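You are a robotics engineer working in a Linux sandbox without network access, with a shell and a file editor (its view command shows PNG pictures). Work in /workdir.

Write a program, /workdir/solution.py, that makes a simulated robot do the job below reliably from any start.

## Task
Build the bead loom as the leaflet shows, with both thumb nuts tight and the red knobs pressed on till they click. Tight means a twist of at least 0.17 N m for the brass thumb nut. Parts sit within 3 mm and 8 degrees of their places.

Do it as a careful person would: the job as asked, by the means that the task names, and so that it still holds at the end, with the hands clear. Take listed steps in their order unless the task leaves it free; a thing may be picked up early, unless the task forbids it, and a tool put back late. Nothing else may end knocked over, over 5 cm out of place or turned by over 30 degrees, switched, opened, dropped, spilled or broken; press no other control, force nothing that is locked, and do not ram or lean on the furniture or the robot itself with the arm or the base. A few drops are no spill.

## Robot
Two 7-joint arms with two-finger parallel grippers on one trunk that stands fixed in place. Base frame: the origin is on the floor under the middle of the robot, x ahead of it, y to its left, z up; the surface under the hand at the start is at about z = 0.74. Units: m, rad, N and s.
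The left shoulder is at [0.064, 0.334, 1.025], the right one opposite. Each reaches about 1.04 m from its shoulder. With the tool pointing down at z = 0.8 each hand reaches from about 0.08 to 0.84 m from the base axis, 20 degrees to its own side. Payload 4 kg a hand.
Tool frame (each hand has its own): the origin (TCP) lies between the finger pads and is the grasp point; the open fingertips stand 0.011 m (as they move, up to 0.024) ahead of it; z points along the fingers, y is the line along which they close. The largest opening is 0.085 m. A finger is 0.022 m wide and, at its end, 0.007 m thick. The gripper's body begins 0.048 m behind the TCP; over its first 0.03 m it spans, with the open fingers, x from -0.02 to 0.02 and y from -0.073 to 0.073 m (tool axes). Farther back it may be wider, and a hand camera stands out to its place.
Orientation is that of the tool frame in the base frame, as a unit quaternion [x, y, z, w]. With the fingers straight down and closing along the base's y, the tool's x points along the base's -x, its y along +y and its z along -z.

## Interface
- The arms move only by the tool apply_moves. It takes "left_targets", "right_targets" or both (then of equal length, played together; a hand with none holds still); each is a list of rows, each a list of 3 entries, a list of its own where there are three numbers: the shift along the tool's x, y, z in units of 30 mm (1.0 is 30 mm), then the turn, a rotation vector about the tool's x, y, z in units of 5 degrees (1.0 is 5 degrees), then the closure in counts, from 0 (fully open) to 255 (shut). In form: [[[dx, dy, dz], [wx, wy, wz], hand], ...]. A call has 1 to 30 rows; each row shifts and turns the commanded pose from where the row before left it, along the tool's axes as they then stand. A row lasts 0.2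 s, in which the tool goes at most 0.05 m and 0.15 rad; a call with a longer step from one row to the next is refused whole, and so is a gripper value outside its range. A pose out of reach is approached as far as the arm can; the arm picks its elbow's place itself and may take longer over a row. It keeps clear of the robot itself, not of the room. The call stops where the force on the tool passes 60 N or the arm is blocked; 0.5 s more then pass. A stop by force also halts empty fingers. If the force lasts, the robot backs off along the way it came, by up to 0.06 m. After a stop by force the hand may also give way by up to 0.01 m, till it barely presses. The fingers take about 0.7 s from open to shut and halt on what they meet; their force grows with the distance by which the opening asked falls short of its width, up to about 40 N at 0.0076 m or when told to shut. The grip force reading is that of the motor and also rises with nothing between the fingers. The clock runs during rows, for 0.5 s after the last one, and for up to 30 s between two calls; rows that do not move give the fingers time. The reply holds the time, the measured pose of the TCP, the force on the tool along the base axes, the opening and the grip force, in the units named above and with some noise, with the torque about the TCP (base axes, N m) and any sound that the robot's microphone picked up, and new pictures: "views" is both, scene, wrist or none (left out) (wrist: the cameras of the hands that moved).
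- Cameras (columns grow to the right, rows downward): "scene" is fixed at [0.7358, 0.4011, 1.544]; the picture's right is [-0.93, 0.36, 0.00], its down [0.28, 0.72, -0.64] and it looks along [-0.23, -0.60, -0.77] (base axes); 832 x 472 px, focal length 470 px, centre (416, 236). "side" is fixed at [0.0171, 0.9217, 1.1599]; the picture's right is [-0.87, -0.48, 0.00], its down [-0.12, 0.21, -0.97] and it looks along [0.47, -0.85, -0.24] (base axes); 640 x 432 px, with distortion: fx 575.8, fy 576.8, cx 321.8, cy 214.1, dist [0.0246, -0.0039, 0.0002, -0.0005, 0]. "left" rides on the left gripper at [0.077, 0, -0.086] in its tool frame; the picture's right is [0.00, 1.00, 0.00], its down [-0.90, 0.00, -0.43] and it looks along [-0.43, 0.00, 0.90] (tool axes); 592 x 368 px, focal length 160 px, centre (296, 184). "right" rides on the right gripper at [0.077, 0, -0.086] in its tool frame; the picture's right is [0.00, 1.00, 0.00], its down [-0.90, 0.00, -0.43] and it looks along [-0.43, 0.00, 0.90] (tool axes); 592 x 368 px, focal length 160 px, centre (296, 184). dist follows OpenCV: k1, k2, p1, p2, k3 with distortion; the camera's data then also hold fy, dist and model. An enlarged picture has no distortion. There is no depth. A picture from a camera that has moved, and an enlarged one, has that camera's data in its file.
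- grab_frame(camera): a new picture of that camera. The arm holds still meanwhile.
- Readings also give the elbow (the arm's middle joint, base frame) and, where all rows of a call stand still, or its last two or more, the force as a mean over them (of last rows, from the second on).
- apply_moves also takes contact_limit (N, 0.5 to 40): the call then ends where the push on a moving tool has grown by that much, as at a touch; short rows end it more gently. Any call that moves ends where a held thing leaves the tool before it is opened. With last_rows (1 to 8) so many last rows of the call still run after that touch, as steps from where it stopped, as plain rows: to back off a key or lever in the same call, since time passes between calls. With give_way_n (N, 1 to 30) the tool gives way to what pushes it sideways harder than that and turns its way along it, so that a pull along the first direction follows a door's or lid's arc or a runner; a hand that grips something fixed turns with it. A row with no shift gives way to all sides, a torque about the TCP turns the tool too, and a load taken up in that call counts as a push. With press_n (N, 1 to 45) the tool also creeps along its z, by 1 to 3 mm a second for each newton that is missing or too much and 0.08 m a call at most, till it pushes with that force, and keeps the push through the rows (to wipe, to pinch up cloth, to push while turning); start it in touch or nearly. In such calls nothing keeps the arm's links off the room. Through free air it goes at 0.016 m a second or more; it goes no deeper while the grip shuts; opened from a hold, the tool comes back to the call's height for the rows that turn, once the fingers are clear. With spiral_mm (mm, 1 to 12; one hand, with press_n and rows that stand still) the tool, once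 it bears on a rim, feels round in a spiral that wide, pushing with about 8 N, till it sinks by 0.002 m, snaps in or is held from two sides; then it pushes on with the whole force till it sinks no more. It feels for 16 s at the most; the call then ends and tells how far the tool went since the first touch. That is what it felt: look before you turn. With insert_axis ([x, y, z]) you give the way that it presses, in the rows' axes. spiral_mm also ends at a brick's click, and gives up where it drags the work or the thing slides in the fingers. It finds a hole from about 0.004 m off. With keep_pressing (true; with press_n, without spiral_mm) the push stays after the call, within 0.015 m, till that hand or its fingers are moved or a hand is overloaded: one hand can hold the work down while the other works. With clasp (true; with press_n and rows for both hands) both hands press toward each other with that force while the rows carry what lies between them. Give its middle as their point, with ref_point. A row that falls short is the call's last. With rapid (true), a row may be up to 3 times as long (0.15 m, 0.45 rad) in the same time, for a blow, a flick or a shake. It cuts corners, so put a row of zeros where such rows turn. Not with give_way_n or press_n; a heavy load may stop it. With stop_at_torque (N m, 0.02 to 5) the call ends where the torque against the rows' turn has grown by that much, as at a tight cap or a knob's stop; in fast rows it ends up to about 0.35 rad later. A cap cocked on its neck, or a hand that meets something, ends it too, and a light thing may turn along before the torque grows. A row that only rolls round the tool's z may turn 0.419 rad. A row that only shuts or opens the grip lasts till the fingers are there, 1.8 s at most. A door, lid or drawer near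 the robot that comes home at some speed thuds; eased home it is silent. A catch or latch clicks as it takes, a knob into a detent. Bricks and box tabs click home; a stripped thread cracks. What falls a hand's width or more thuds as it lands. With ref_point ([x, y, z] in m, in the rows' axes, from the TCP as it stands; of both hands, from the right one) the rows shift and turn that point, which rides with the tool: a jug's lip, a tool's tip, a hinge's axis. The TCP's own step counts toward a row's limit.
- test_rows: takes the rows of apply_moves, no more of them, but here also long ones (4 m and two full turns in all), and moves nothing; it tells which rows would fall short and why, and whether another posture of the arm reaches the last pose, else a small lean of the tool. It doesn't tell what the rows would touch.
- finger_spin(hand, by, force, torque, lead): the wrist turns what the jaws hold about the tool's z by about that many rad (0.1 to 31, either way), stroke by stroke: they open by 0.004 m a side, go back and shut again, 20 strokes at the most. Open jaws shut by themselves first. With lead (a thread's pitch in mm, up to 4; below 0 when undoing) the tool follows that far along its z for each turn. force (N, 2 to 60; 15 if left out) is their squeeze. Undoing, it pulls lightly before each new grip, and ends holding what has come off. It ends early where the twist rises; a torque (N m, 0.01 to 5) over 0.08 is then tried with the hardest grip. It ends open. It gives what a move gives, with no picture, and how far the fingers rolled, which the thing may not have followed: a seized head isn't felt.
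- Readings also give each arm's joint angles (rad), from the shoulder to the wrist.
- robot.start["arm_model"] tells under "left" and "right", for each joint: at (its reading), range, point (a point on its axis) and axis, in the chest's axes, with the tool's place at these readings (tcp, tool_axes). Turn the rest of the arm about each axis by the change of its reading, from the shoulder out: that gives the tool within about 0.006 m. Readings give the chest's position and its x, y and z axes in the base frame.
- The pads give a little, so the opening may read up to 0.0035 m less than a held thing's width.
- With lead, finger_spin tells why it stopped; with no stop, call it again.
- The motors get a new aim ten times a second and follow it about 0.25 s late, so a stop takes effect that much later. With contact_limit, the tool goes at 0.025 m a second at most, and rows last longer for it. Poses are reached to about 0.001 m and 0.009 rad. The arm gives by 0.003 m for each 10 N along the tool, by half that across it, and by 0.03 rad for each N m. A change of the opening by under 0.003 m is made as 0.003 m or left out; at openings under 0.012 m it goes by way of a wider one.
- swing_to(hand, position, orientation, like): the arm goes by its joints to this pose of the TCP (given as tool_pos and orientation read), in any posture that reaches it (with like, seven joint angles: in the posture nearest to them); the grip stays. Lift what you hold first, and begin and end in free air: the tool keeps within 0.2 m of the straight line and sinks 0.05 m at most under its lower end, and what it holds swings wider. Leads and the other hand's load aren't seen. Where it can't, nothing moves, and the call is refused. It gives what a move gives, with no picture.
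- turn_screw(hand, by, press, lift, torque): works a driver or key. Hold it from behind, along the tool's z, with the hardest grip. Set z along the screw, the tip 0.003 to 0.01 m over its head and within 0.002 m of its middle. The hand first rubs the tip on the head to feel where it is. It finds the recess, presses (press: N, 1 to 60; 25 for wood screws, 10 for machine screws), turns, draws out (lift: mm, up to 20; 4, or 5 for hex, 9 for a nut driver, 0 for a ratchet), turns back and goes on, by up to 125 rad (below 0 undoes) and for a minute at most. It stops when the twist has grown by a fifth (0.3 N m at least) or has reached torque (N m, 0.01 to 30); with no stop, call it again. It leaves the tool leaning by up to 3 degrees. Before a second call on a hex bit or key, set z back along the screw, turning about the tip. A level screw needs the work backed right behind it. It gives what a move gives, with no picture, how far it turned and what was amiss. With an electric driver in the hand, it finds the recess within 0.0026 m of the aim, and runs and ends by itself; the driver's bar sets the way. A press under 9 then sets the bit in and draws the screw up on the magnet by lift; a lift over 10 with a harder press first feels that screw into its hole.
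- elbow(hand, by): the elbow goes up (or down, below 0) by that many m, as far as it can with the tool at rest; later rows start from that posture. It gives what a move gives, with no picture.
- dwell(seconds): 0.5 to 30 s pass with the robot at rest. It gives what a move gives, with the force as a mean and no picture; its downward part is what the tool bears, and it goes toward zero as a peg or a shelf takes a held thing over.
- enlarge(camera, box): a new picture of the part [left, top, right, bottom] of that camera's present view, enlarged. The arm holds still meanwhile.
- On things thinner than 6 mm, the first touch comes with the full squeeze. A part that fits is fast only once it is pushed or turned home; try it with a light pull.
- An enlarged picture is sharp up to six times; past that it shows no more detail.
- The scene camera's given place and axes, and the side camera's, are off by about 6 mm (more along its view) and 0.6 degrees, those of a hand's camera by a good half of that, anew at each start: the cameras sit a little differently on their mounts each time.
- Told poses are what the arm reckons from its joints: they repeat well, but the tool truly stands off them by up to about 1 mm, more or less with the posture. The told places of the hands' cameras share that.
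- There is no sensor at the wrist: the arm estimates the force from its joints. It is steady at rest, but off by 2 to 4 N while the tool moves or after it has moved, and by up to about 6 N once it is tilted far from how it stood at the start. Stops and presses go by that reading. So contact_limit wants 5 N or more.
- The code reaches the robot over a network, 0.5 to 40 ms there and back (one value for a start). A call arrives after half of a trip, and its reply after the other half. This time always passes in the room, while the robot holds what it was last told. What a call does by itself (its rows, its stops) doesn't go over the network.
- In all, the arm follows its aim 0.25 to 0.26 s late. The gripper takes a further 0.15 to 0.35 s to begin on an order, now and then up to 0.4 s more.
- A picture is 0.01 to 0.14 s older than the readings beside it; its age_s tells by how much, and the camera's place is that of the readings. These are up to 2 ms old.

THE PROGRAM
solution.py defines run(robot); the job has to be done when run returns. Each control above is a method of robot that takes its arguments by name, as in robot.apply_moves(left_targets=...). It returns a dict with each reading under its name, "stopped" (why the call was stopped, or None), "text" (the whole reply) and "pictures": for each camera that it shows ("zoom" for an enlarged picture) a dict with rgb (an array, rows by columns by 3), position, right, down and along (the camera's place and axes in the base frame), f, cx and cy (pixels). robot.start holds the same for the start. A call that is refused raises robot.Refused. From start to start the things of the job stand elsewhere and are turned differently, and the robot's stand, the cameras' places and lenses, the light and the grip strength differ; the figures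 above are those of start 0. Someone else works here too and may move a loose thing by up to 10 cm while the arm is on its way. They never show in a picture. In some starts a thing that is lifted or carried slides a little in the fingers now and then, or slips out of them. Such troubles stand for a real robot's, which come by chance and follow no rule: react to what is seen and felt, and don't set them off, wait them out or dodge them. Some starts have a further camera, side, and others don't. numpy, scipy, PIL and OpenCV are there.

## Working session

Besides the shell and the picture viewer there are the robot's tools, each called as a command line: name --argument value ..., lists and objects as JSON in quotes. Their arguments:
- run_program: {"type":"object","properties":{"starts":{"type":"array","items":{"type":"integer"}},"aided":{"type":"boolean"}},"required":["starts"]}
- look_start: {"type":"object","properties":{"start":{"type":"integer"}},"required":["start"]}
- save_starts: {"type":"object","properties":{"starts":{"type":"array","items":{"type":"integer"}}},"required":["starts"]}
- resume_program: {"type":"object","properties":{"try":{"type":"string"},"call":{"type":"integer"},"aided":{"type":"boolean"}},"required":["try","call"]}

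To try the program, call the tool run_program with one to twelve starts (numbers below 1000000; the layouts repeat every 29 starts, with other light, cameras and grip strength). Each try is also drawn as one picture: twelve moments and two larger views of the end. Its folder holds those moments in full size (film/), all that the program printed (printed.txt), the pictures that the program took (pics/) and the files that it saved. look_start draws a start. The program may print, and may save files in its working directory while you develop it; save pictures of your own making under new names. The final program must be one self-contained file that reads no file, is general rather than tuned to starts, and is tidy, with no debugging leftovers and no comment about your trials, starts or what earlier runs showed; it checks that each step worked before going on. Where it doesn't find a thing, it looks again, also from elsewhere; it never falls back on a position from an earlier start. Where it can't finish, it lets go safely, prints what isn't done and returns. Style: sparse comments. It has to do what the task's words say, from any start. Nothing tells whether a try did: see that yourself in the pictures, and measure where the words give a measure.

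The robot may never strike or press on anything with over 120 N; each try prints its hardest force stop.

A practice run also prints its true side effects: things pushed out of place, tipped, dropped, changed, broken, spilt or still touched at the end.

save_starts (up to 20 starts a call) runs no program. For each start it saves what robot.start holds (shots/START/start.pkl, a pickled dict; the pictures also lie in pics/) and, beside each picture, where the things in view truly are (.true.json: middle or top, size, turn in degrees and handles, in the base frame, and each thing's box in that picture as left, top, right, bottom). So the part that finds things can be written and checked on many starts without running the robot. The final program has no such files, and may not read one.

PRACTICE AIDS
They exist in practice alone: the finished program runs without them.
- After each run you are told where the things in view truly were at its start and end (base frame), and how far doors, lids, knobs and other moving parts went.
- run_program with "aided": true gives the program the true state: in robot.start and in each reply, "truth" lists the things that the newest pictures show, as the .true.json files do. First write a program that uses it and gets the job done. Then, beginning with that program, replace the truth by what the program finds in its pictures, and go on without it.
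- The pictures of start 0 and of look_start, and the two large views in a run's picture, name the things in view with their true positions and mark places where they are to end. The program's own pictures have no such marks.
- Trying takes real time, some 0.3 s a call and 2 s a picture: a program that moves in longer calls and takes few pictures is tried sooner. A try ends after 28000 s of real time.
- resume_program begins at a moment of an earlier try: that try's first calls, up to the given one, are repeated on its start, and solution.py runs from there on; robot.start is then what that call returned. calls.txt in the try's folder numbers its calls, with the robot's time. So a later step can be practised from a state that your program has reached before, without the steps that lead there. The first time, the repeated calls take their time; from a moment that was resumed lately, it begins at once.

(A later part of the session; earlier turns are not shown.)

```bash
        return min(options, key=lambda o: o[0])[1]

    def drag(self, board, suits):
        """Slides a board over the table with the fingertips, to the nearest place that suits."""
        arm, taken = self.right, self.heights(board) > 0
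        for length, angle in itertools.product(np.arange(0.025, 0.16, 0.015), (0, 0.5, -0.5, 1, -1, 1.57, -1.57, 3.14)):
            way = -length * attitude(arm.bearing(board.middle) + angle)[:, 0]
            stages = [Thing(board.kind, shifted(board.pose, t * way)) for t in (0.35, 0.7, 1)]
            if not any(taken[s.footprint() < 0.002].any() for s in stages) and all(map(suits, stages[1:])):
                break
        else:
            raise Trouble(f"there is no better place for the {board.name}")
        T = self.fingertips_on(carry(board.pose, UP * board.height), np.arange(0, 0.7, 0.1))
        self.travel(arm, shifted(T, UP * 0.14))
        self.inspect(board, 10)
        arm.jaws(0)
        arm.go(shifted(T, UP * 0.006), 0.02)
        if not arm.press(10, 0.012):
            raise Lost(board)
        arm.go(shifted(arm.aim, way), 0.004)
        arm.lift(0.04, 0.006)
        self.note(board, shifted(board.pose, way))
        self.find(board)

    def fetch(self, kind):
        """Takes a loose part of this kind into the right hand."""
        for _ in range(4):
            options = [(self.best_grasp(self.right, thing), thing) for thing in self.loose(kind)]
            grasp, thing = min(options, key=lambda o: o[0].cost if o[0] else np.inf)
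            if grasp:
                return self.pick(self.right, thing, grasp)
            if thing.body.slabs:
                relief = Relief(self.heights(thing))
                self.drag(thing, lambda there: self.best_grasp(self.right, there, 0, relief))
            else:
                self.ferry(thing)
        raise Trouble(f"the {thing.name} cannot be picked up")


E
cat > src/i_build.py <<'E'
# ---------------------------------------------------------------- putting together

TIGHT = 0.3


class Builder(Hands):
    def measure_held(self):
        """Finds how the part sits in the fingers, where it may have slid."""
        arm, thing = self.right, self.right.load
        pose, pads = arm.pose @ thing.in_hand, arm.pose @ frame((0, 0, 0.014))
        shots = [arm.look(thing.corners(pose), 0.012)]
        near = search(thing.body, pose, shots, sweep(span(1.5, 0.3), span(1.5, 0.3)), about=pads)
        near, share, _ = fit(thing.body, near, shots, (1, 1, 0.15, 3, 1, 10), about=pads)
        slid = search(thing.body, near, shots, sweep(span(8, 0.8), z=span(12, 1), pitch=span(200, 20)), about=pads)
        if norm(thing.corners(slid) - thing.corners(near), axis=1).max() > 1.5 * MM:
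            slid, better, _ = fit(thing.body, slid, shots, (3, 1, 3, 3, 30, 10), about=pads)
            near = slid if better > share + 0.1 else near
        thing.in_hand = inv(arm.pose) @ near

    def measure_loom(self, x):
        """Finds the loom again, from the stretch of its upper board round x."""
        arm, board = self.right, self.top_side()
        x = np.clip(x, -0.08, 0.08)
        stretches = [(x - 0.055, x + 0.055)] if abs(x) > 0.05 else [(-0.13, -0.03), (0.03, 0.13)]
        shots = [arm.look(carry(board.pose, list(itertools.product(xs, (-0.028, 0.028), (0.012,)))), 0.01)
                 for xs in stretches]
        screens, about = self.screens(board), board.pose @ frame((x, 0, 0))
        pose = search(board.body, board.pose, shots, sweep(span(6, 0.75), span(6, 0.75), yaw=span(50, 10)), screens, about)
        pose, share, _ = fit(board.body, pose, shots, (5, 5, 0.15, 0.2, 0.2, 30), screens, about)
        if share < 0.5:
            raise Lost(board)
        self.note(board, pose)

    def sight(self, kind, place):
        """The place in the base frame, from a close look at the hole, bolt or axle that the part has to meet."""
        arm, mouth, pose = self.right, MOUTHS[kind], self.loom.pose @ frame((*place[:2, 3], 0))
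        top = SEATS[kind][1] * MM
        spots = [(end * ROLLER[0] * MM, 0, top - 0.03) for end in ENDS] if kind == "plain" else [(0, 0, top)]
        shots = [arm.look(carry(pose, spot), 0.035) for spot in spots]
        screens = [(arm.load.body, arm.pose @ arm.load.in_hand)]
        seen = search(mouth, pose, shots, sweep(span(2, 0.25), span(2, 0.25)), screens)
        seen, share, _ = fit(mouth, seen, shots, (1, 1, 0.01, 0.01, 0.01, 5), screens, reaches=(4, 2))
        return (seen if share > 0.5 else pose) @ inv(pose) @ self.loom.pose @ place

    def placing(self, place):
        """The held part's seat on the loom, turned so that the hand has the most room there."""
        arm, thing = self.right, self.right.load
        heights = self.heights()
        relief, points = Relief(heights * (heights > place[2, 3] + 0.003)), hand_points(thing.width + 0.01)
        options = []
        for yaw in (0,) if thing.body.slabs else HEADINGS:
            T = self.loom.pose @ place @ flat(0, 0, 0, yaw) @ inv(thing.in_hand)
            if arm.reaches(T) and arm.reaches(shifted(T, UP * (SEATS[thing.kind][1] * MM + 0.01 - place[2, 3]))):
                options.append((0.02 / (relief.room(carry(T, points)) + 1e-4) + 0.1 * arm.twist(T) ** 2
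                                + 0.2 * norm(turn_of(T[:3, :3] @ arm.pose[:3, :3].T)), yaw))
        if not options:
            raise Trouble(f"the {thing.name}'s place is out of reach")
        return place @ flat(0, 0, 0, min(options)[1])

    def line_up(self, place):
        """Brings the held part's foot just over its place, and gives that place in the base frame."""
        arm, thing = self.right, self.right.load
        mouth = SEATS[thing.kind][1] * MM - place[2, 3]

        def hand(target, above):
            return shifted(target, UP * above) @ inv(thing.in_hand)

        high = OVER_ALL - TABLE - place[2, 3]
        over = hand(self.loom.pose @ place, high)
        asides = [end * 0.115 * over[:3, 1] for end in ENDS] if thing.body.slabs else [-0.05 * over[:3, 0]]
        self.travel(arm, min((shifted(over, aside * (1, 1, 0)) for aside in asides),
                             key=lambda T: abs(arm.stretch(T) - 0.45)))
        self.measure_held()
        self.measure_loom(place[0, 3])
        if not thing.body.slabs:
            arm.go(hand(self.loom.pose @ place, high))
            arm.go(hand(self.loom.pose @ place, mouth + 0.035), 0.02, rest=2)
        target = self.sight(thing.kind, place)
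        arm.go(hand(target, mouth + 0.025), 0.02, rest=2)
        self.measure_held()
        tips = [(end * ROLLER[0] * MM, 0, 0) for end in ENDS] if thing.body.slabs else [(0, 0, 0)]
        arm.settle(hand(target, mouth + 0.004), carry(thing.in_hand, tips))
        return target

    def standoff(self, target):
        """How far the held part's underside is above its home, at its highest."""
        thing = self.right.load
        ends = [(end * ROLLER[0] * MM * len(thing.body.slabs), 0, 0) for end in ENDS]
        return carry(inv(target) @ self.right.pose @ thing.in_hand, ends)[:, 2].max()

    def slide_home(self, target):
        """Lowers the held part in short pushes, and feels round in a spiral wherever it catches."""
        arm, thing = self.right, self.right.load
        near, snags = SEATS[thing.kind][3] * MM, 0
        for _ in range(16):
            left = self.standoff(target)
            if 0.045 < left < 0.1:
                arm.lift(0.01 - left, 0.005, contact_limit=15)
                continue
            arm.lift(-min(left + 0.003, 0.008), 1.2 * MM, rest=1)
            if arm.at[2] - arm.aim[2, 3] < 1.8 * MM and self.standoff(target) > -0.004:
                continue
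            arm.unload()
            if self.standoff(target) < near or snags == 3:
                break
            snags += 1
            arm.follow([], 3, press_n=10, spiral_mm=2 + snags, insert_axis=(-arm.aim[2, :3]).tolist())
            if left - self.standoff(target) < 0.002 and snags > 1:
                break
        self.measure_held()
        return self.standoff(target) < near + MM

    def put_on(self, kind, end):
        arm = self.right
        if not arm.load:
            self.fetch(kind)
        thing, place = arm.load, self.placing(seat(kind, end))
        target = self.line_up(place)
        if not self.slide_home(target):
            arm.lift(SEATS[kind][1] * MM + 0.01 - place[2, 3] - self.standoff(target), 0.003)
            raise Trouble(f"the {thing.name} does not go home")
        thing.seat = place
        self.let_go(arm)
        thing.pose = self.loom.pose @ place
        return thing

    def free_swing(self, nut):
        """The widest range of headings through which the hand can turn the nut."""
        arm, heights = self.right, self.heights()
        relief, points = Relief(heights * (heights > nut.seat[2, 3] + 0.03)), hand_points(nut.width + 0.01)
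        headings = arm.bearing(nut.middle) + span(2.35, 0.094)
        free = [relief.room(carry(grasp_pose(nut, heading), points)) >= 0.01 for heading in headings]
        labels, count = ndimage.label(free)
        if not count:
            raise Trouble("the hand has no room to turn the thumb nut")
        widest = headings[labels == 1 + np.bincount(labels)[1:].argmax()]
        return widest[0], widest[-1]

    def measure_nut(self, nut):
        """Finds the nut on its bolt, and gives its height over the plain side."""
        arm = self.right
        self.measure_loom(nut.seat[0, 3])
        home, shots = self.loom.pose @ nut.seat, [arm.look(nut.corners(), 0.015)]
        pose = search(nut.body, home, shots, sweep(span(1, 0.25), span(1, 0.25), np.arange(-1, 11, 0.3)))
        nut.pose, share, _ = fit(nut.body, pose, shots, (0.5, 0.5, 1, 0.1, 0.1, 0.1))
        return nut.pose[2, 3] - home[2, 3]

    def tighten(self, nut):
        """Screws the nut down stroke by stroke, pressing so that the loom does not turn along."""
        arm, (last, first) = self.right, self.free_swing(nut)
        nut.pose = shifted(self.loom.pose @ nut.seat, UP * 0.007)
        self.travel(arm, shifted(grasp_pose(nut, first), UP * 0.03))
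        arm.jaws(nut.width + 0.01)
        for stroke in range(int(90 / (first - last + 0.5))):
            if stroke % 3 == 0:
                arm.go(shifted(grasp_pose(nut, first), UP * 0.025), 0.01, rest=2)
                gap = self.measure_nut(nut)
            arm.go(grasp_pose(nut, first), 0.006, rest=1)
            arm.jaws(0)
            if abs(arm.width - nut.width) > 0.004:
                raise Trouble("the thumb nut is not on its bolt")
            arm.lift(-0.005, 0.003)
            arm.spin(0.3, 0.15)
            start, idle = arm.at, arm.torque[2]
            for _ in range(2):
                if not arm.stopped:
                    arm.spin((first - last - 0.3) / 2, 0.3 if gap > 0.0025 else 0.1, stop_at_torque=TIGHT)
            loaded, stopped = arm.torque[2], arm.stopped
            gap -= start[2] - arm.at[2]
            nut.pose = shifted(nut.pose, UP * (arm.at[2] - start[2]))
            log('stroke', gap, idle, loaded, ps(arm.pose), arm.force)
            if stopped:
                for i in range(10):
                    arm.lift(-0.001 * (i < 4)); arm.spin(0.015, 0.1); arm.follow([], 2)
                    log('more', ps(arm.pose), 'aim', ps(arm.aim), arm.force, arm.torque)
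                    if abs(arm.torque[2] - idle) > 0.5: break
                stopped = abs(arm.torque[2] - idle) > 0.2
            arm.unload()
            arm.jaws(nut.width + 0.01)
            log('open', ps(arm.pose), arm.force, arm.torque)
            if stopped:
                return arm.lift(0.04, 0.01)
            arm.spin(-((first - tilt_and_heading(arm.aim)[1]) % (2 * np.pi)), 0.41)
        raise Trouble("the thumb nut does not get tight")

    def press_on(self, knob):
        arm, clicks = self.right, self.right.clicks
        home = self.fingertips_on(carry(knob.pose, UP * knob.height))
        self.travel(arm, shifted(home, UP * 0.04))
        arm.jaws(0)
        arm.go(shifted(home, UP * 0.009), 0.01, rest=1)
        arm.press(48, 0.014, until=lambda: log('press', arm.at[2] - home[2, 3], arm.force) or arm.clicks > clicks)
        left = arm.at[2] - home[2, 3]
        arm.go(shifted(home, UP * 0.04), 0.006)
        if arm.clicks == clicks and left > 1.5 * MM:
            raise Trouble("the knob does not click")

    def recover(self, trouble):
        """Gets the hands clear after a trouble, and finds what went astray."""
        lost = getattr(trouble, "thing", None)
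        for arm in (self.left, self.right):
            if arm.load and isinstance(trouble, Slipped):
                lost, lost.pose = arm.load, arm.pose @ arm.load.in_hand
                arm.load = lost.in_hand = None
        self.busy.lift(np.clip(OVER_ALL + 0.02 - self.busy.at[2], 0, 0.1), 0.01)
        if lost:
            self.find(lost)

    def persist(self, action, *arguments, tries=6):
        trouble = None
        for _ in range(tries):
            try:
                if trouble:
                    self.recover(trouble)
                return action(*arguments)
            except (Trouble, self.robot.Refused) as error:
                trouble = error
        raise Trouble(str(trouble))

    def prepare(self):
        for shift in (0.0, 0.03, -0.03):
            try:
                return self.take_stock(shift)
            except Trouble as error:
                trouble = error
        raise trouble

    def step(self, kind, end):
        thing = self.persist(self.put_on, kind, end)
        if kind in ("nut", "knob"):
            self.persist(self.tighten if kind == "nut" else self.press_on, thing, tries=3)

    def build(self):
        self.prepare()
        for kind, end in STEPS:
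            self.step(kind, end)
        self.park(self.right)


def run(robot):
    Builder(robot).build()
E
python3 - <<'E'
s=open('/workdir/src/a_head.py').read()
s=s.replace('import itertools','import collections\nimport itertools')
open('/workdir/src/a_head.py','w').write(s)
s=open('/workdir/src/c_survey.py').read()
s=s.replace('''    """Wide pictures of the table, merged on a grid."""

    def __init__(self, shots):
        self.shots = shots
        self.whites = [table_colour(s) for s in shots]''','''    """Pictures of the table, merged on a grid."""

    def __init__(self, shots, white=None):
        self.shots = shots
        self.whites = [table_colour(s) if white is None else white for s in shots]''')
open('/workdir/src/c_survey.py','w').write(s)
s=open('/workdir/dev/harness.py').read()
a=s.index('def _save'); b=s.index('_wrap(Arm')
s=s[:a]+'''def _save(b, name):
    th = b.things
    ix = lambda t: th.index(t) if t in th else None
    st = {k: v for k, v in vars(b).items() if not isinstance(v, (Arm, Thing)) and k not in ('things', 'robot') and not callable(v)}
    st['scenery'] = st['scenery'].astype(np.float16)
    import gzip
    pickle.dump(dict(st=st, things=[{k: (ix(v) if k == 'rack' else v) for k, v in vars(t).items() if k != 'body'} for t in th], loom=ix(b.loom), busy=b.busy.side,
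        arms={a.side: {k: (ix(v) if k == 'load' else v) for k, v in vars(a).items() if k != 'robot'} for a in (b.left, b.right)}), gzip.open(f'state_{_N[0]:04d}_{name}.pkl', 'wb'))
def restore(robot, path):
    import gzip, glob
    path = sorted(glob.glob(path))[-1]
    d = pickle.load(gzip.open(path)); b = Builder.__new__(Builder); vars(b).update(d['st']); b.scenery = b.scenery.astype(np.float32); b.robot = robot
    b.things = [Thing(t['kind'], t['pose']) for t in d['things']]
    for t, s in zip(b.things, d['things']):
        vars(t).update(s); t.rack = None if s['rack'] is None else b.things[s['rack']]
        t.width, t.height, t.grip = SIZES[t.kind]
    b.loom = b.things[d['loom']]
    for k, v in d['arms'].items():
        a = Arm.__new__(Arm); vars(a).update(v); a.robot = robot; setattr(b, k, a); a.load = None if a.load is None else b.things[a.load]
    b.busy = getattr(b, d['busy'])
    _N[0] = int(path.split('state_')[1][:4])
    return b
for _n, _f in list((n, c) for c in Builder.__mro__[:-1] for n, f in vars(c).items() if callable(f) and not isinstance(f, staticmethod)):
    if _n not in ('__init__', 'loose', 'heights', 'screens', 'build', 'standoff', 'travel', 'note', 'top_side', 'persist', 'best_grasp', 'free_spots', 'guesses', 'set_scenery'): _wrap(_f, _n)
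'''+s[b:]
s=s.replace('''and self.held:
            log(' in_hand', ps(self.in_hand), 'w', self.right.width)''','''and self.busy.load:
            log(' in_hand', ps(self.busy.load.in_hand), 'w', self.busy.width)''')
s=s.replace("('prepare', 'put_on', 'line_up')","('prepare', 'put_on', 'step', 'fetch')")
s=s.replace("and 'joints allow' not in l]","and 'joints allow' not in l and 'stops so far' not in l]")
s=s.replace("if ex or opt or r['stopped']:","if ex or r['stopped']:")
s=s.replace("opt = {a: b for a, b in kw.items() if 'targets' not in a}","opt = {a: b for a, b in kw.items() if 'targets' not in a and 'axis' not in a}")
open('/workdir/dev/harness.py','w').write(s)
E
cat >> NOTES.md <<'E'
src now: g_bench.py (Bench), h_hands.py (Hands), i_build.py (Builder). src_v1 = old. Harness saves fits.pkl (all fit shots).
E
./mk.sh; python3 -m pyflakes solution.py 2>&1 | head
```

```text
python3.13: No module named pyflakes
```

run_program --starts '[0,4]' --aided true

```text
start 0: the program ran to its end; ended at 715 s after 483 calls; force stops 0; side effects: none; picture: runs/019_start0/film.png
truly, at the start (base frame, m): bolted loom side middle [0.448, -0.181, 0.801], turned -22.0 degrees; plain loom side middle [0.693, -0.151, 0.746], turned -87.0 degrees; oak spacer tube middle [0.607, -0.013, 0.8], turned -80.0 degrees; spring comb middle [0.55, -0.023, 0.8], turned -80.0 degrees; warp roller middle [0.493, -0.033, 0.812], turned -80.0 degrees; black ratchet disc middle [0.685, 0.111, 0.744], turned -73.0 degrees; oak spacer tube middle [0.632, -0.416, 0.8], turned -94.0 degrees; spring comb middle [0.574, -0.412, 0.8], turned -94.0 degrees; warp roller middle [0.516, -0.408, 0.812], turned -94.0 degrees; black ratchet disc middle [0.615, -0.209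, 0.744], turned -19.0 degrees; brass thumb nut middle [0.368, 0.098, 0.745], turned 139.0 degrees; red roller knob middle [0.809, 0.093, 0.75], turned 109.0 degrees; brass thumb nut middle [0.615, -0.34, 0.745], turned 101.0 degrees; red roller knob middle [0.509, -0.332, 0.75], turned -153.0 degrees; oak parts rack middle [0.55, -0.023, 0.758], turned -80.0 degrees; gold barrel bead middle [0.554, -0.536, 0.749], turned -110.0 degrees
truly, at the end (base frame, m): bolted loom side middle [0.451, -0.178, 0.801], turned -23.0 degrees; plain loom side middle [0.451, -0.178, 0.838], turned -23.0 degrees; oak spacer tube middle [0.411, -0.174, 0.792], turned -82.0 degrees; spring comb middle [0.524, -0.194, 0.792], turned -79.0 degrees; warp roller middle [0.549, -0.225, 0.804], turned -153.0 degrees; black ratchet disc middle [0.685, 0.111, 0.744], turned -73.0 degrees; oak spacer tube middle [0.481, -0.204, 0.792], turned -95.0 degrees; spring comb middle [0.388, -0.137, 0.792], turned -119.0 degrees; warp roller middle [0.348, -0.141, 0.804], turned -82.0 degrees; black ratchet disc middle [0.615, -0.209, 0.744], turned -19.0 degrees; brass thumb nut middle [0.368, 0.098, 0.745], turned 139.0 degrees; red roller knob middle [0.809, 0.093, 0.75], turned 109.0 degrees; brass thumb nut middle [0.411, -0.175, 0.849], turned 72.0 degrees; red roller knob middle [0.509, -0.332, 0.75], turned -153.0 degrees; oak parts rack middle [0.55, -0.023, 0.758], turned -80.0 degrees; oak parts rack middle [0.574, -0.412, 0.758], turned -94.0 degrees
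f.put_on, kind, end)
  File "solution.py", line 1400, in persist
    raise Trouble(str(trouble))
<run_path>.Trouble: no hand can get at the thumb nut

real 797 s; ['259:inspect:the plain side is not where it was', '478:ferry:no hand can get at the thumb nut', '479:ferry:no hand can get at the thumb nut', '480:ferry:no hand can get at the thumb nut', '481:ferry:no hand can get at the thumb nut', '482:ferry:no hand can get at the thumb nut', '483:ferry:no hand can get at the thumb nut', '483:step:no hand can get at the thumb nut']

start 4: the program ran to its end; ended at 1570 s after 1069 calls; force stops 0; side effects: none; picture: runs/019_start4/film.png
truly, at the start (base frame, m): bolted loom side middle [0.495, -0.281, 0.801], turned 80.0 degrees; plain loom side middle [0.731, -0.224, 0.746], turned -88.0 degrees; oak spacer tube middle [0.683, -0.006, 0.8], turned -98.0 degrees; spring comb middle [0.626, 0.001, 0.8], turned -98.0 degrees; warp roller middle [0.568, 0.009, 0.812], turned -98.0 degrees; black ratchet disc middle [0.6, 0.097, 0.744], turned 51.0 degrees; oak spacer tube middle [0.67, -0.46, 0.8], turned -87.0 degrees; spring comb middle [0.612, -0.463, 0.8], turned -87.0 degrees; warp roller middle [0.554, -0.466, 0.812], turned -87.0 degrees; black ratchet disc middle [0.91, -0.476, 0.744], turned -115.0 degrees; brass thumb nut middle [0.746, -0.018, 0.745], turned 148.0 degrees; red roller knob middle [0.878, 0.107, 0.75], turned 119.0 degrees; brass thumb nut middle [0.611, -0.285, 0.745], turned -164.0 degrees; red roller knob middle [0.766, -0.397, 0.75], turned 174.0 degrees; oak parts rack middle [0.612, -0.463, 0.758], turned -87.0 degrees; gold barrel bead middle [0.604, -0.586, 0.749], turned -110.0 degrees
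truly, at the end (base frame, m): bolted loom side middle [0.509, -0.282, 0.801], turned 94.0 degrees; plain loom side middle [0.51, -0.283, 0.838], turned 93.0 degrees; oak spacer tube middle [0.519, -0.243, 0.792], turned -86.0 degrees; spring comb middle [0.49, -0.209, 0.792], turned -132.0 degrees; warp roller middle [0.521, -0.391, 0.804], turned -172.0 degrees; black ratchet disc middle [0.522, -0.391, 0.848], turned 27.0 degrees; oak spacer tube middle [0.524, -0.319, 0.792], turned -68.0 degrees; spring comb middle [0.501, -0.357, 0.792], turned -45.0 degrees; warp roller middle [0.507, -0.173, 0.804], turned -14.0 degrees; black ratchet disc middle [0.747, -0.274, 0.756], turned -111.0 degrees; brass thumb nut middle [0.519, -0.243, 0.849], turned 72.0 degrees; red roller knob middle [0.878, 0.107, 0.75], turned 119.0 degrees; brass thumb nut middle [0.524, -0.319, 0.849], turned -174.0 degrees; red roller knob middle [0.766, -0.397, 0.75], turned 174.0 degrees; white pot lid middle [0.447, 0.235, 0.745], turned -90.0 degrees; white pot lid middle [0.447, 0.395, 0.745], turned -90.0 degrees
elf.put_on, kind, end)
  File "solution.py", line 1400, in persist
    raise Trouble(str(trouble))
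<run_path>.Trouble: the ratchet disc was not found

real 2537 s; ['240:inspect:the plain side is not where it was', '683:measure_loom:the plain side is not where it was', '759:measure_loom:the plain side is not where it was', '875:line_up:the ratchet disc slipped out of the fingers', '937:find:the ratchet disc was not found', '941:inspect:the ratchet disc is not where it was', '1003:find:the ratchet disc was not found', '1007:inspect:the ratchet disc is not where it was', '1069:find:the ratchet disc was not found', '1069:step:the ratchet disc was not found']
```

```bash
cd /workdir && wc -l src/*.py dev/*.py && cat mk.sh && ls runs | tail -20
```

```text
   97 src/a_head.py
   59 src/b_shot.py
  148 src/c_survey.py
  188 src/d_fit.py
  187 src/e_arm.py
  117 src/f_parts.py
  235 src/g_bench.py
  151 src/h_hands.py
  241 src/i_build.py
  107 dev/harness.py
   47 dev/lib0.py
 1577 total
#!/bin/bash
cd /workdir
cat src/[a-y]_*.py > solution.py
if [ "$1" != final ]; then cat dev/harness.py $1 >> solution.py; fi
python3 -m py_compile solution.py
006_start0
007_start4
008_start18
008_start26
008_start4
008_start49
008_start53
008_start6
009_start23
010_start23
011_start23
012_start23
013_start23
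014_start23
015_start23
016_start23
017_start23
018_start23
019_start0
019_start4
```

```bash
cd /workdir && cat src/a_head.py src/b_shot.py src/e_arm.py src/f_parts.py
```

```text
"""Builds the bead loom: spacers, combs, rollers, plain side, nuts, discs, knobs."""
import collections
import itertools

import cv2
import numpy as np
from scipy import ndimage
from scipy.spatial import cKDTree
from scipy.spatial.transform import Rotation

MM = 0.001
TABLE = 0.74
UP = np.array([0.0, 0.0, 1.0])


class Trouble(Exception):
    """A step did not work out."""


# ---------------------------------------------------------------- geometry

def frame(p=(0, 0, 0), R=None):
    T = np.eye(4)
    T[:3, 3] = p
    if R is not None:
        T[:3, :3] = R
    return T


def turn(vector):
    return Rotation.from_rotvec(vector).as_matrix()


def turn_of(R):
    return Rotation.from_matrix(R).as_rotvec()


def flat(x, y, z, yaw=0.0):
    return frame((x, y, z), turn(UP * yaw))


def yaw_of(T):
    return np.arctan2(T[1, 0], T[0, 0])


def tilt_of(T):
    return np.arccos(np.clip(T[2, 2], -1, 1))


def carry(T, P):
    return np.asarray(P) @ T[:3, :3].T + T[:3, 3]


def shifted(T, by):
    return frame(T[:3, 3] + by, T[:3, :3])


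def nudged(T, step):
    return T @ frame(step[:3], turn(step[3:]))


def wrap(angle):
    return (angle + np.pi) % (2 * np.pi) - np.pi


def unit(v):
    return v / (np.linalg.norm(v, axis=-1, keepdims=True) + 1e-12)


inv = np.linalg.inv
norm = np.linalg.norm


def fingertip(width):
    """How far the fingertips stand ahead of the TCP at this opening."""
    return np.sqrt(0.057 ** 2 - (width / 2 - 0.0058) ** 2) - 0.033


def hand_blocks(width):
    """The hand as tapered blocks in the tool frame, eight corners each."""
    tip, h = fingertip(width), width / 2

    def block(x, near, far):
        return np.array([(a, b, z) for y0, y1, z in (near, far) for a in x for b in (y0, y1)])

    finger = [block((-0.011, 0.011), (h, h + 0.008, tip), (h, h + 0.015, tip - 0.012)),
              block((-0.011, 0.011), (h, h + 0.015, tip - 0.012), (h, h + 0.015, tip - 0.038)),
              block((-0.014, 0.014), (h + 0.006, h + 0.016, tip - 0.032), (h, h + 0.031, tip - 0.043)),
              block((-0.019, 0.019), (h, h + 0.031, tip - 0.041), (0.005, 0.064 + 0.1 * width, -0.09))]
    return finger + [b * (1, -1, 1) for b in finger] + [
        block((-0.017, 0.017), (-0.02, 0.02, -0.046), (-0.045, 0.045, -0.075)),
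        block((-0.04, 0.04), (-0.04, 0.04, -0.092), (-0.048, 0.048, -0.26)),
        block((-0.062, -0.033), (-0.017, 0.017, -0.078), (-0.017, 0.017, -0.12)),
        block((0.06, 0.097), (-0.016, 0.016, -0.079), (-0.016, 0.016, -0.115)),
        block((0.03, 0.078), (-0.047, 0.047, -0.133), (-0.047, 0.047, -0.16))]


# ---------------------------------------------------------------- pictures

class Shot:
    """A hand camera's picture. The arm's mount correction applies to it at all times."""

    def __init__(self, picture, arm):
        self.rgb = np.asarray(picture["rgb"], np.float32)
        self.f = picture["f"]
        self.centre = np.array([picture["cx"], picture["cy"]]) - 0.5
        axes = np.array([picture[k] for k in ("right", "down", "along")]).T
        self.told = frame(picture["position"], Rotation.from_matrix(axes).as_matrix())
        self.arm, self.tool, self.width = arm, arm.pose, arm.width
        self.size = np.array(self.rgb.shape[1::-1])
        self.smooth = cv2.GaussianBlur(self.rgb, (0, 0), 0.8)
        self.clear = self.past_fingers(1.0 * MM if arm.calibrated else 6 * MM)

    @property
    def pose(self):
        return self.told @ self.arm.mount

    @property
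    def eye(self):
        return self.pose[:3, 3]

    def pixels(self, P):
        return P[..., :2] / np.maximum(P[..., 2:], 0.01) * self.f + self.centre

    def project(self, P):
        return self.pixels(carry(inv(self.pose), P))

    def on_level(self, uv, z):
        uv = (np.asarray(uv, float) - self.centre) / self.f
        ray = np.concatenate([uv, np.ones_like(uv[..., :1])], -1) @ self.pose[:3, :3].T
        return self.eye + ray * ((z - self.eye[2]) / ray[..., 2])[..., None]

    def level_map(self, z):
        """Homography from (x, y) on the level z to pixels."""
        K = np.array([[self.f, 0, self.centre[0]], [0, self.f, self.centre[1]], [0, 0, 1]])
        return K @ inv(self.pose)[:3] @ np.array([[1, 0, 0], [0, 1, 0], [0, 0, z], [0, 0, 1]])

    def past_fingers(self, margin):
        clear = np.ones(self.rgb.shape[:2], np.uint8)
        for block in hand_blocks(self.width)[:9]:
            block = block + margin * np.sign(block - block.mean(0))
            corners = self.project(carry(self.tool, block))
            cv2.fillConvexPoly(clear, cv2.convexHull(corners.astype(np.int32)), 0)
        return clear

    def shows(self, uv, border=3):
        inside = ((uv > border) & (uv < self.size - 1 - border)).all(-1)
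        at = np.clip(np.rint(uv), 0, self.size - 1).astype(int)
        return inside & (self.clear[at[..., 1], at[..., 0]] > 0)

    def colours(self, uv):
        at = [uv[..., 1], uv[..., 0]]
        return np.stack([ndimage.map_coordinates(self.smooth[..., k], at, order=1, mode="nearest")
                         for k in range(3)], -1)


# ---------------------------------------------------------------- arms

OPEN = 0.0852


class Slipped(Trouble):
    """What the hand held has left it."""


def attitude(heading, lean=0.0, roll=0.0):
    """Fingers down with the camera toward heading; lean swings the fingers to the camera's side."""
    return turn(UP * heading) @ turn((roll, -lean, 0)) @ np.diag([1.0, -1, -1])


def tilt_and_heading(R):
    tilt = unit(np.cross(-UP, R[:3, 2])) * np.arccos(np.clip(-R[2, 2], -1, 1))
    return tilt, yaw_of(turn(-tilt) @ R[:3, :3])


class Arm:
    def __init__(self, robot, side):
        self.robot, self.side = robot, side
        model = robot.start["arm_model"][side]
        joints = np.array(model["point"]) + robot.start["chest position"]
        self.shoulder = np.append(joints[0, :2], joints[1, 2])
        self.reach = norm(joints[3] - joints[1]) + norm(joints[5] - joints[3]) - 0.016
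        self.hand_length = norm(np.subtract(model["tcp"], model["point"][5]))
        self.roll_sign = np.sign(model["axis"][6][2])
        self.mount, self.calibrated = np.eye(4), False
        self.closure, self.load, self.clicks = 0, None, 0
        self.read(robot.start)
        self.aim = self.pose
        first = Shot(robot.start["pictures"][side], self)
        self.lens = first.f, first.centre, first.size
        self.camera = inv(self.pose) @ first.told
        self.white = np.full(3, 190.0)
        self.white = table_colour(first)

    def read(self, reply):
        def own(name):
            return reply[f"{self.side}_{name}"]

        self.pose = frame(own("tool_pos"), Rotation.from_quat(own("orientation")).as_matrix())
        self.force, self.torque = np.array(own("wrist_force")), np.array(own("ft_torque"))
        self.width, self.roll = own("grip_width"), own("joint angles")[6]
        self.stopped, self.text = reply["stopped"], reply["text"]

    @property
    def at(self):
        return self.pose[:3, 3]

    def bearing(self, p):
        return np.arctan2(p[1] - self.shoulder[1], p[0] - self.shoulder[0])

    def stretch(self, T):
        return norm(T[:3, 3] - self.hand_length * T[:3, 2] - self.shoulder)

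    def twist(self, T):
        return abs(wrap(tilt_and_heading(T)[1] - self.bearing(T[:3, 3])))

    def reaches(self, T):
        return 0.25 < self.stretch(T) < self.reach and self.twist(T) < 2.4

    def eased(self, T):
        """The pose, tipped as far as it takes to bring it into reach."""
        axis = unit(np.cross(T[:3, 3] - self.shoulder, UP))
        for angle in np.arange(0, 1, 0.01):
            tipped = frame(T[:3, 3], turn(axis * angle) @ T[:3, :3])
            if self.stretch(tipped) < self.reach + 0.003:
                break
        return tipped

    def line(self, start, goal, step=0.04):
        """Poses along a straight way; the wrist turns the way round that its joint allows."""
        (tilt0, head0), (tilt1, head1) = tilt_and_heading(start), tilt_and_heading(goal)
        p0, p1 = start[:3, 3], goal[:3, 3]
        near = self.bearing(p0) + (self.roll_sign * self.roll if self.twist(start) > 2.0 else 0)
        head0, head1 = near + wrap(head0 - near), self.bearing(p1) + wrap(head1 - self.bearing(p1))
        count = int(max(norm(p1 - p0) / step, np.hypot(head1 - head0, norm(tilt1 - tilt0)) / 0.135)) + 1
        return [self.eased(frame(p0 + t * (p1 - p0),
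                                 turn(tilt0 + t * (tilt1 - tilt0)) @ attitude(head0 + t * (head1 - head0))))
                for t in np.arange(1, count + 1) / count]

    def send(self, rows, **options):
        self.read(self.robot.apply_moves(**{f"{self.side}_targets": rows}, **options))
        self.clicks += "click" in self.text
        if "the measured one" in self.text:
            self.aim = self.pose
        elif self.stopped or "press_n" in options:
            self.recall(0)
        if self.load and self.width < self.load.width - 0.005:
            raise Slipped(f"the {self.load.name} slipped out of the fingers")

    def recall(self, slack=1.1 * MM):
        """Corrects the record of the commanded pose where it has drifted from the measured one."""
        off = inv(self.aim) @ self.pose
        self.aim = frame((self.pose if norm(off[:3, 3]) > slack else self.aim)[:3, 3],
                         (self.pose if norm(turn_of(off[:3, :3])) > 0.013 else self.aim)[:3, :3])

    def row(self, step):
        return [(step[:3] / 0.03).tolist(), (np.degrees(step[3:]) / 5).tolist(), self.closure]

    def follow(self, way, rest=0, **options):
        """Sends the poses as rows. False if something stopped the hand."""
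        rows, aims, aim = [], [], self.aim
        for goal in way:
            gap = inv(aim) @ goal
            for left in range(int(max(norm(gap[:3, 3]) / 0.047, norm(turn_of(gap[:3, :3])) / 0.145)) + 1, 0, -1):
                gap = inv(aim) @ goal
                step = np.concatenate([(gap[:3, 3] / left).round(4), (turn_of(gap[:3, :3]) / left).round(3)])
                rows.append(self.row(step))
                aim = nudged(aim, step)
                aims.append(aim)
        rows += [self.row(np.zeros(6))] * rest
        aims += [aim] * rest
        for i in range(0, len(rows), 30):
            self.aim = aims[i:i + 30][-1]
            self.send(rows[i:i + 30], **options)
            if self.stopped:
                return False
        return True

    def go(self, goal, step=0.04, rest=0, **options):
        return self.follow(self.line(self.aim, goal, step), rest, **options)

    def lift(self, by, step=0.02, rest=0, **options):
        return self.go(shifted(self.aim, UP * by), step, rest, **options)

    def spin(self, angle, pace, **options):
        """Rolls the tool about its z, clockwise when it points down."""
        count = int(abs(angle) / pace) + 1
        step = np.array([0, 0, 0, 0, 0, round(angle / count, 3)])
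        self.aim = nudged(self.aim, count * step)
        self.send([self.row(step)] * count, **options)

    def press(self, newtons, most, until=lambda: False):
        """Pushes straight down with that force, if it meets something within most."""
        idle, start = self.force[2], self.at[2]
        for _ in range(25):
            missing = newtons - (self.force[2] - idle)
            if missing < 1 or until():
                return True
            if start - self.at[2] > most or not self.lift(-np.clip(missing / 3000, MM, 0.004), 1.2 * MM, rest=1):
                break
        return False

    def unload(self):
        self.follow([frame(self.at, self.aim[:3, :3])], 1)

    def jaws(self, width):
        self.closure = int(np.clip(round(255 * (1 - width / OPEN)), 0, 255))
        self.follow([], 2)

    def settle(self, goal, points, within=0.3 * MM):
        """Brings points that ride with the tool to where goal puts them. The aim moves in coarse steps,
        so a few aims are tried and the best is kept."""
        tried, aim = [], goal
        self.recall()
        for attempt in range(9):
            self.go(aim, 0.02, rest=1)
            miss = carry(goal, points) - carry(self.pose, points)
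            worst = norm(miss[:, :2], axis=1).max()
            if worst < within * (1 + 0.1 * attempt):
                return
            tried.append((worst, self.aim))
            dither = 0.1 * MM * attempt * np.array([np.cos(2.4 * attempt), np.sin(2.4 * attempt), 0])
            swing = turn_of(goal[:3, :3] @ self.pose[:3, :3].T)
            aim = frame(aim[:3, 3] + 0.8 * miss.mean(0) * (1, 1, 0) + dither,
                        turn(0.6 * swing * (np.abs(swing) > 0.006)) @ aim[:3, :3])
        self.go(min(tried, key=lambda t: t[0])[1], rest=1)

    def glance(self):
        return Shot(self.robot.grab_frame(camera=self.side)["pictures"][self.side], self)

    def look(self, points, margin=0.012):
        """An enlarged picture round the points."""
        f, centre, size = self.lens
        P = carry(inv(self.pose @ self.camera @ self.mount), np.reshape(points, (-1, 3)))
        scale = f / np.maximum(P[:, 2:], 0.03)
        low, high = (centre + ((P[:, :2] - margin) * scale).min(0), centre + ((P[:, :2] + margin) * scale).max(0))
        low, high = np.clip(low, 0, size), np.clip(high, 0, size)
        half = size / 2 * np.clip(((high - low) / size).max(), 1 / 6, 0.9)
        middle = np.clip((low + high) / 2, half, size - half)
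        box = np.concatenate([middle - half, middle + half]).round(1).tolist()
        return Shot(self.robot.enlarge(camera=self.side, box=box)["pictures"]["zoom"], self)


# ---------------------------------------------------------------- the kit

BOLT, COMB, ROLLER = (38, -12), (74, 14), (109, -5)
ENDS = (-1, 1)
SLAB = [(260, 56, 0, 12, "wood")]
PIN_HOLES = [(end * x, y, 4.25, 12, "wood") for end in ENDS for x, y in (COMB, ROLLER)]
BOLT_HOLES = [(end * BOLT[0], BOLT[1], 3.4, 12, "wood") for end in ENDS]
BOLTS = Body([(end * BOLT[0], BOLT[1], 2.9, 12, 120.7, "steel") for end in ENDS])
BODIES = {
    "bolted": Body(slabs=SLAB, holes=PIN_HOLES),
    "plain": Body(slabs=SLAB, holes=PIN_HOLES + BOLT_HOLES),
    "rack": Body(slabs=[(170, 46, 0, 20, "wood")]),
    "spacer": Body([(0, 0, 9, 0.7, 79.3, "wood")], holes=[(0, 0, 3.65, 79.3, "wood")]),
    "comb": Body([(0, 0, 4, 1.7, 11, "wood"), (0, 0, 6.3, 11.5, 89.5, "wood"), (0, 0, 7, 15, 86, "steel"),
                  (0, 0, 4, 90, 99.3, "wood")]),
    "roller": Body([(0, 0, 4, 1.7, 11, "wood"), (0, 0, 12, 12, 89, "wood"), (0, 0, 4, 90, 123.5, "wood")]),
    "nut": Body([(0, 0, 12.3, 0.7, 10.3, "brass")]),
    "disc": Body([(0, 0, 15.7, 0.5, 8.5, "black")]),
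    "knob": Body([(0, 0, 13, 0.7, 17.5, "red")]),
}
NAMES = {"bolted": "bolted side", "plain": "plain side", "nut": "thumb nut", "disc": "ratchet disc"}
# Width between the fingers, height, and how far above its foot the fingertips take it.
SIZES = {kind: np.array(size) * MM for kind, size in {
    "bolted": (56, 12, 1.5), "rack": (46, 20, 2), "plain": (56, 12, 1.5), "spacer": (18, 80, 55),
    "comb": (14, 101, 65), "roller": (24, 125, 65), "nut": (25, 11, 2), "disc": (32, 9, 1.5),
    "knob": (26, 20, 4)}.items()}
# Where on the bolted side a part belongs; its foot's height where it first meets its place and when home;
# and how far above home it may come to rest before it is screwed or pressed on.
SEATS = {"spacer": (BOLT, 122, 12, 2), "comb": (COMB, 12, 1, 2), "roller": (ROLLER, 12, 1, 2),
         "plain": ((0, 0), 126, 92, 2), "nut": (BOLT, 122, 104, 10), "disc": (ROLLER, 126, 104, 2),
         "knob": (ROLLER, 126, 113, 8)}
# What a part has to meet, about the middle of its place.
MOUTHS = {"spacer": Body([(0, 0, 2.9, 100, 120.7, "steel")]), "comb": Body(holes=[(0, 0, 4.25, 12, "wood")]),
          "plain": Body([(end * ROLLER[0], ROLLER[1], r, z0, z1, "wood") for end in ENDS
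                         for r, z0, z1 in ((12, 13, 90), (4, 91, 124.5))]),
          "disc": Body([(0, 0, 4, 104, 124.5, "wood")], holes=[(0, 0, 2.4, 126, "wood")]),
          "knob": Body([(0, 0, 4, 113, 124.5, "wood")], holes=[(0, 0, 2.4, 126, "wood")])}
MOUTHS.update(roller=MOUTHS["comb"], nut=Body([(0, 0, 2.9, 104, 120.7, "steel")]))
RACK_PLACES = {"spacer": (0.058, 0, 0.02), "comb": (0, 0, 0.009), "roller": (-0.058, 0, 0.009)}
COLOURS = {"nut": "brass", "disc": "black", "knob": "red"}
STEPS = [(kind, end) for kind in SEATS for end in (ENDS if kind != "plain" else (0,))]


def seat(kind, end):
    (x, y), _, home, _ = SEATS[kind]
    return frame(np.array([end * x, y, home]) * MM)


class Thing:
    def __init__(self, kind, pose, rack=None):
        self.kind, self.pose, self.rack = kind, pose, rack
        self.name, self.body = NAMES.get(kind, kind), BODIES[kind]
        self.width, self.height, self.grip = SIZES[kind]
        self.seat = self.in_hand = None

    @property
    def middle(self):
        return carry(self.pose, UP * self.height / 2)

    def corners(self, pose=None):
        length = max([self.width] + [slab[0] for slab in self.body.slabs])
        top = self.body.slabs[0][3] if self.body.slabs else self.height
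        box = itertools.product((-length / 2, length / 2), (-self.width / 2, self.width / 2), (0, top))
        return carry(self.pose if pose is None else pose, list(box))

    def footprint(self):
        """Each cell's distance from the thing, seen from above."""
        if self.body.slabs:
            return box_distance(GRID_XY, self.pose[:3, 3], yaw_of(self.pose), *self.body.slabs[0][:2])
        axis = self.pose[:3, 2] * self.height
        return box_distance(GRID_XY, self.pose[:3, 3] + axis / 2, np.arctan2(axis[1], axis[0]),
                            norm(axis[:2]), 0) - self.width / 2

    def stamp(self, heights):
        def raise_to(mask, z):
            heights[mask] = np.maximum(heights[mask], z - TABLE)

        if self.body.slabs:
            raise_to(self.footprint() < CELL / 2, self.corners()[:, 2].max())
        extra = {"bolted": BOLTS.cylinders, "rack": [(0.058, 0, 0.003, 0.02, 0.036, "")]}.get(self.kind, [])
        for x, y, r, z0, z1, _ in self.body.cylinders + extra:
            slant = np.sin(tilt_of(self.pose))
            for z in np.linspace(z0, z1, 2 + int(slant * (z1 - z0) / r)):
                p = carry(self.pose, (x, y, z))
                raise_to(norm(GRID_XY - p[:2], axis=-1) < r + CELL / 2, p[2] + r * slant + MM)


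def hand_points(width):
    """Points that fill the hand's blocks, in the tool frame."""
    points = []
    for block in hand_blocks(width):
        corners = block.reshape(2, 2, 2, 3)
        pitch = 0.005 if block[0, 2] > -0.05 else 0.012
        mixes = [np.linspace((1, 0), (0, 1), 2 + int(norm(np.diff(corners, axis=k), axis=-1).max() / pitch))
                 for k in range(3)]
        points.append(np.einsum("ai,bj,ck,ijkd->abcd", *mixes, corners).reshape(-1, 3))
    return np.concatenate(points)


class Relief:
    """Tells how much room the hand has beside what stands on the table."""
    GAPS = (0.0025, 0.005, 0.01, 0.015, 0.025)

    def __init__(self, heights):
        self.grown = [cv2.dilate(heights, cv2.getStructuringElement(
            cv2.MORPH_ELLIPSE, (2 * round(gap / CELL) + 1,) * 2)) for gap in self.GAPS]

    def room(self, P):
        at, room = cell(P), 0.0
        for gap, heights in zip(self.GAPS, self.grown):
            below = heights[at]
            if ((below > 0) & (P[:, 2] - TABLE < below + gap / 2)).any():
                break
            room = gap
        return room
```

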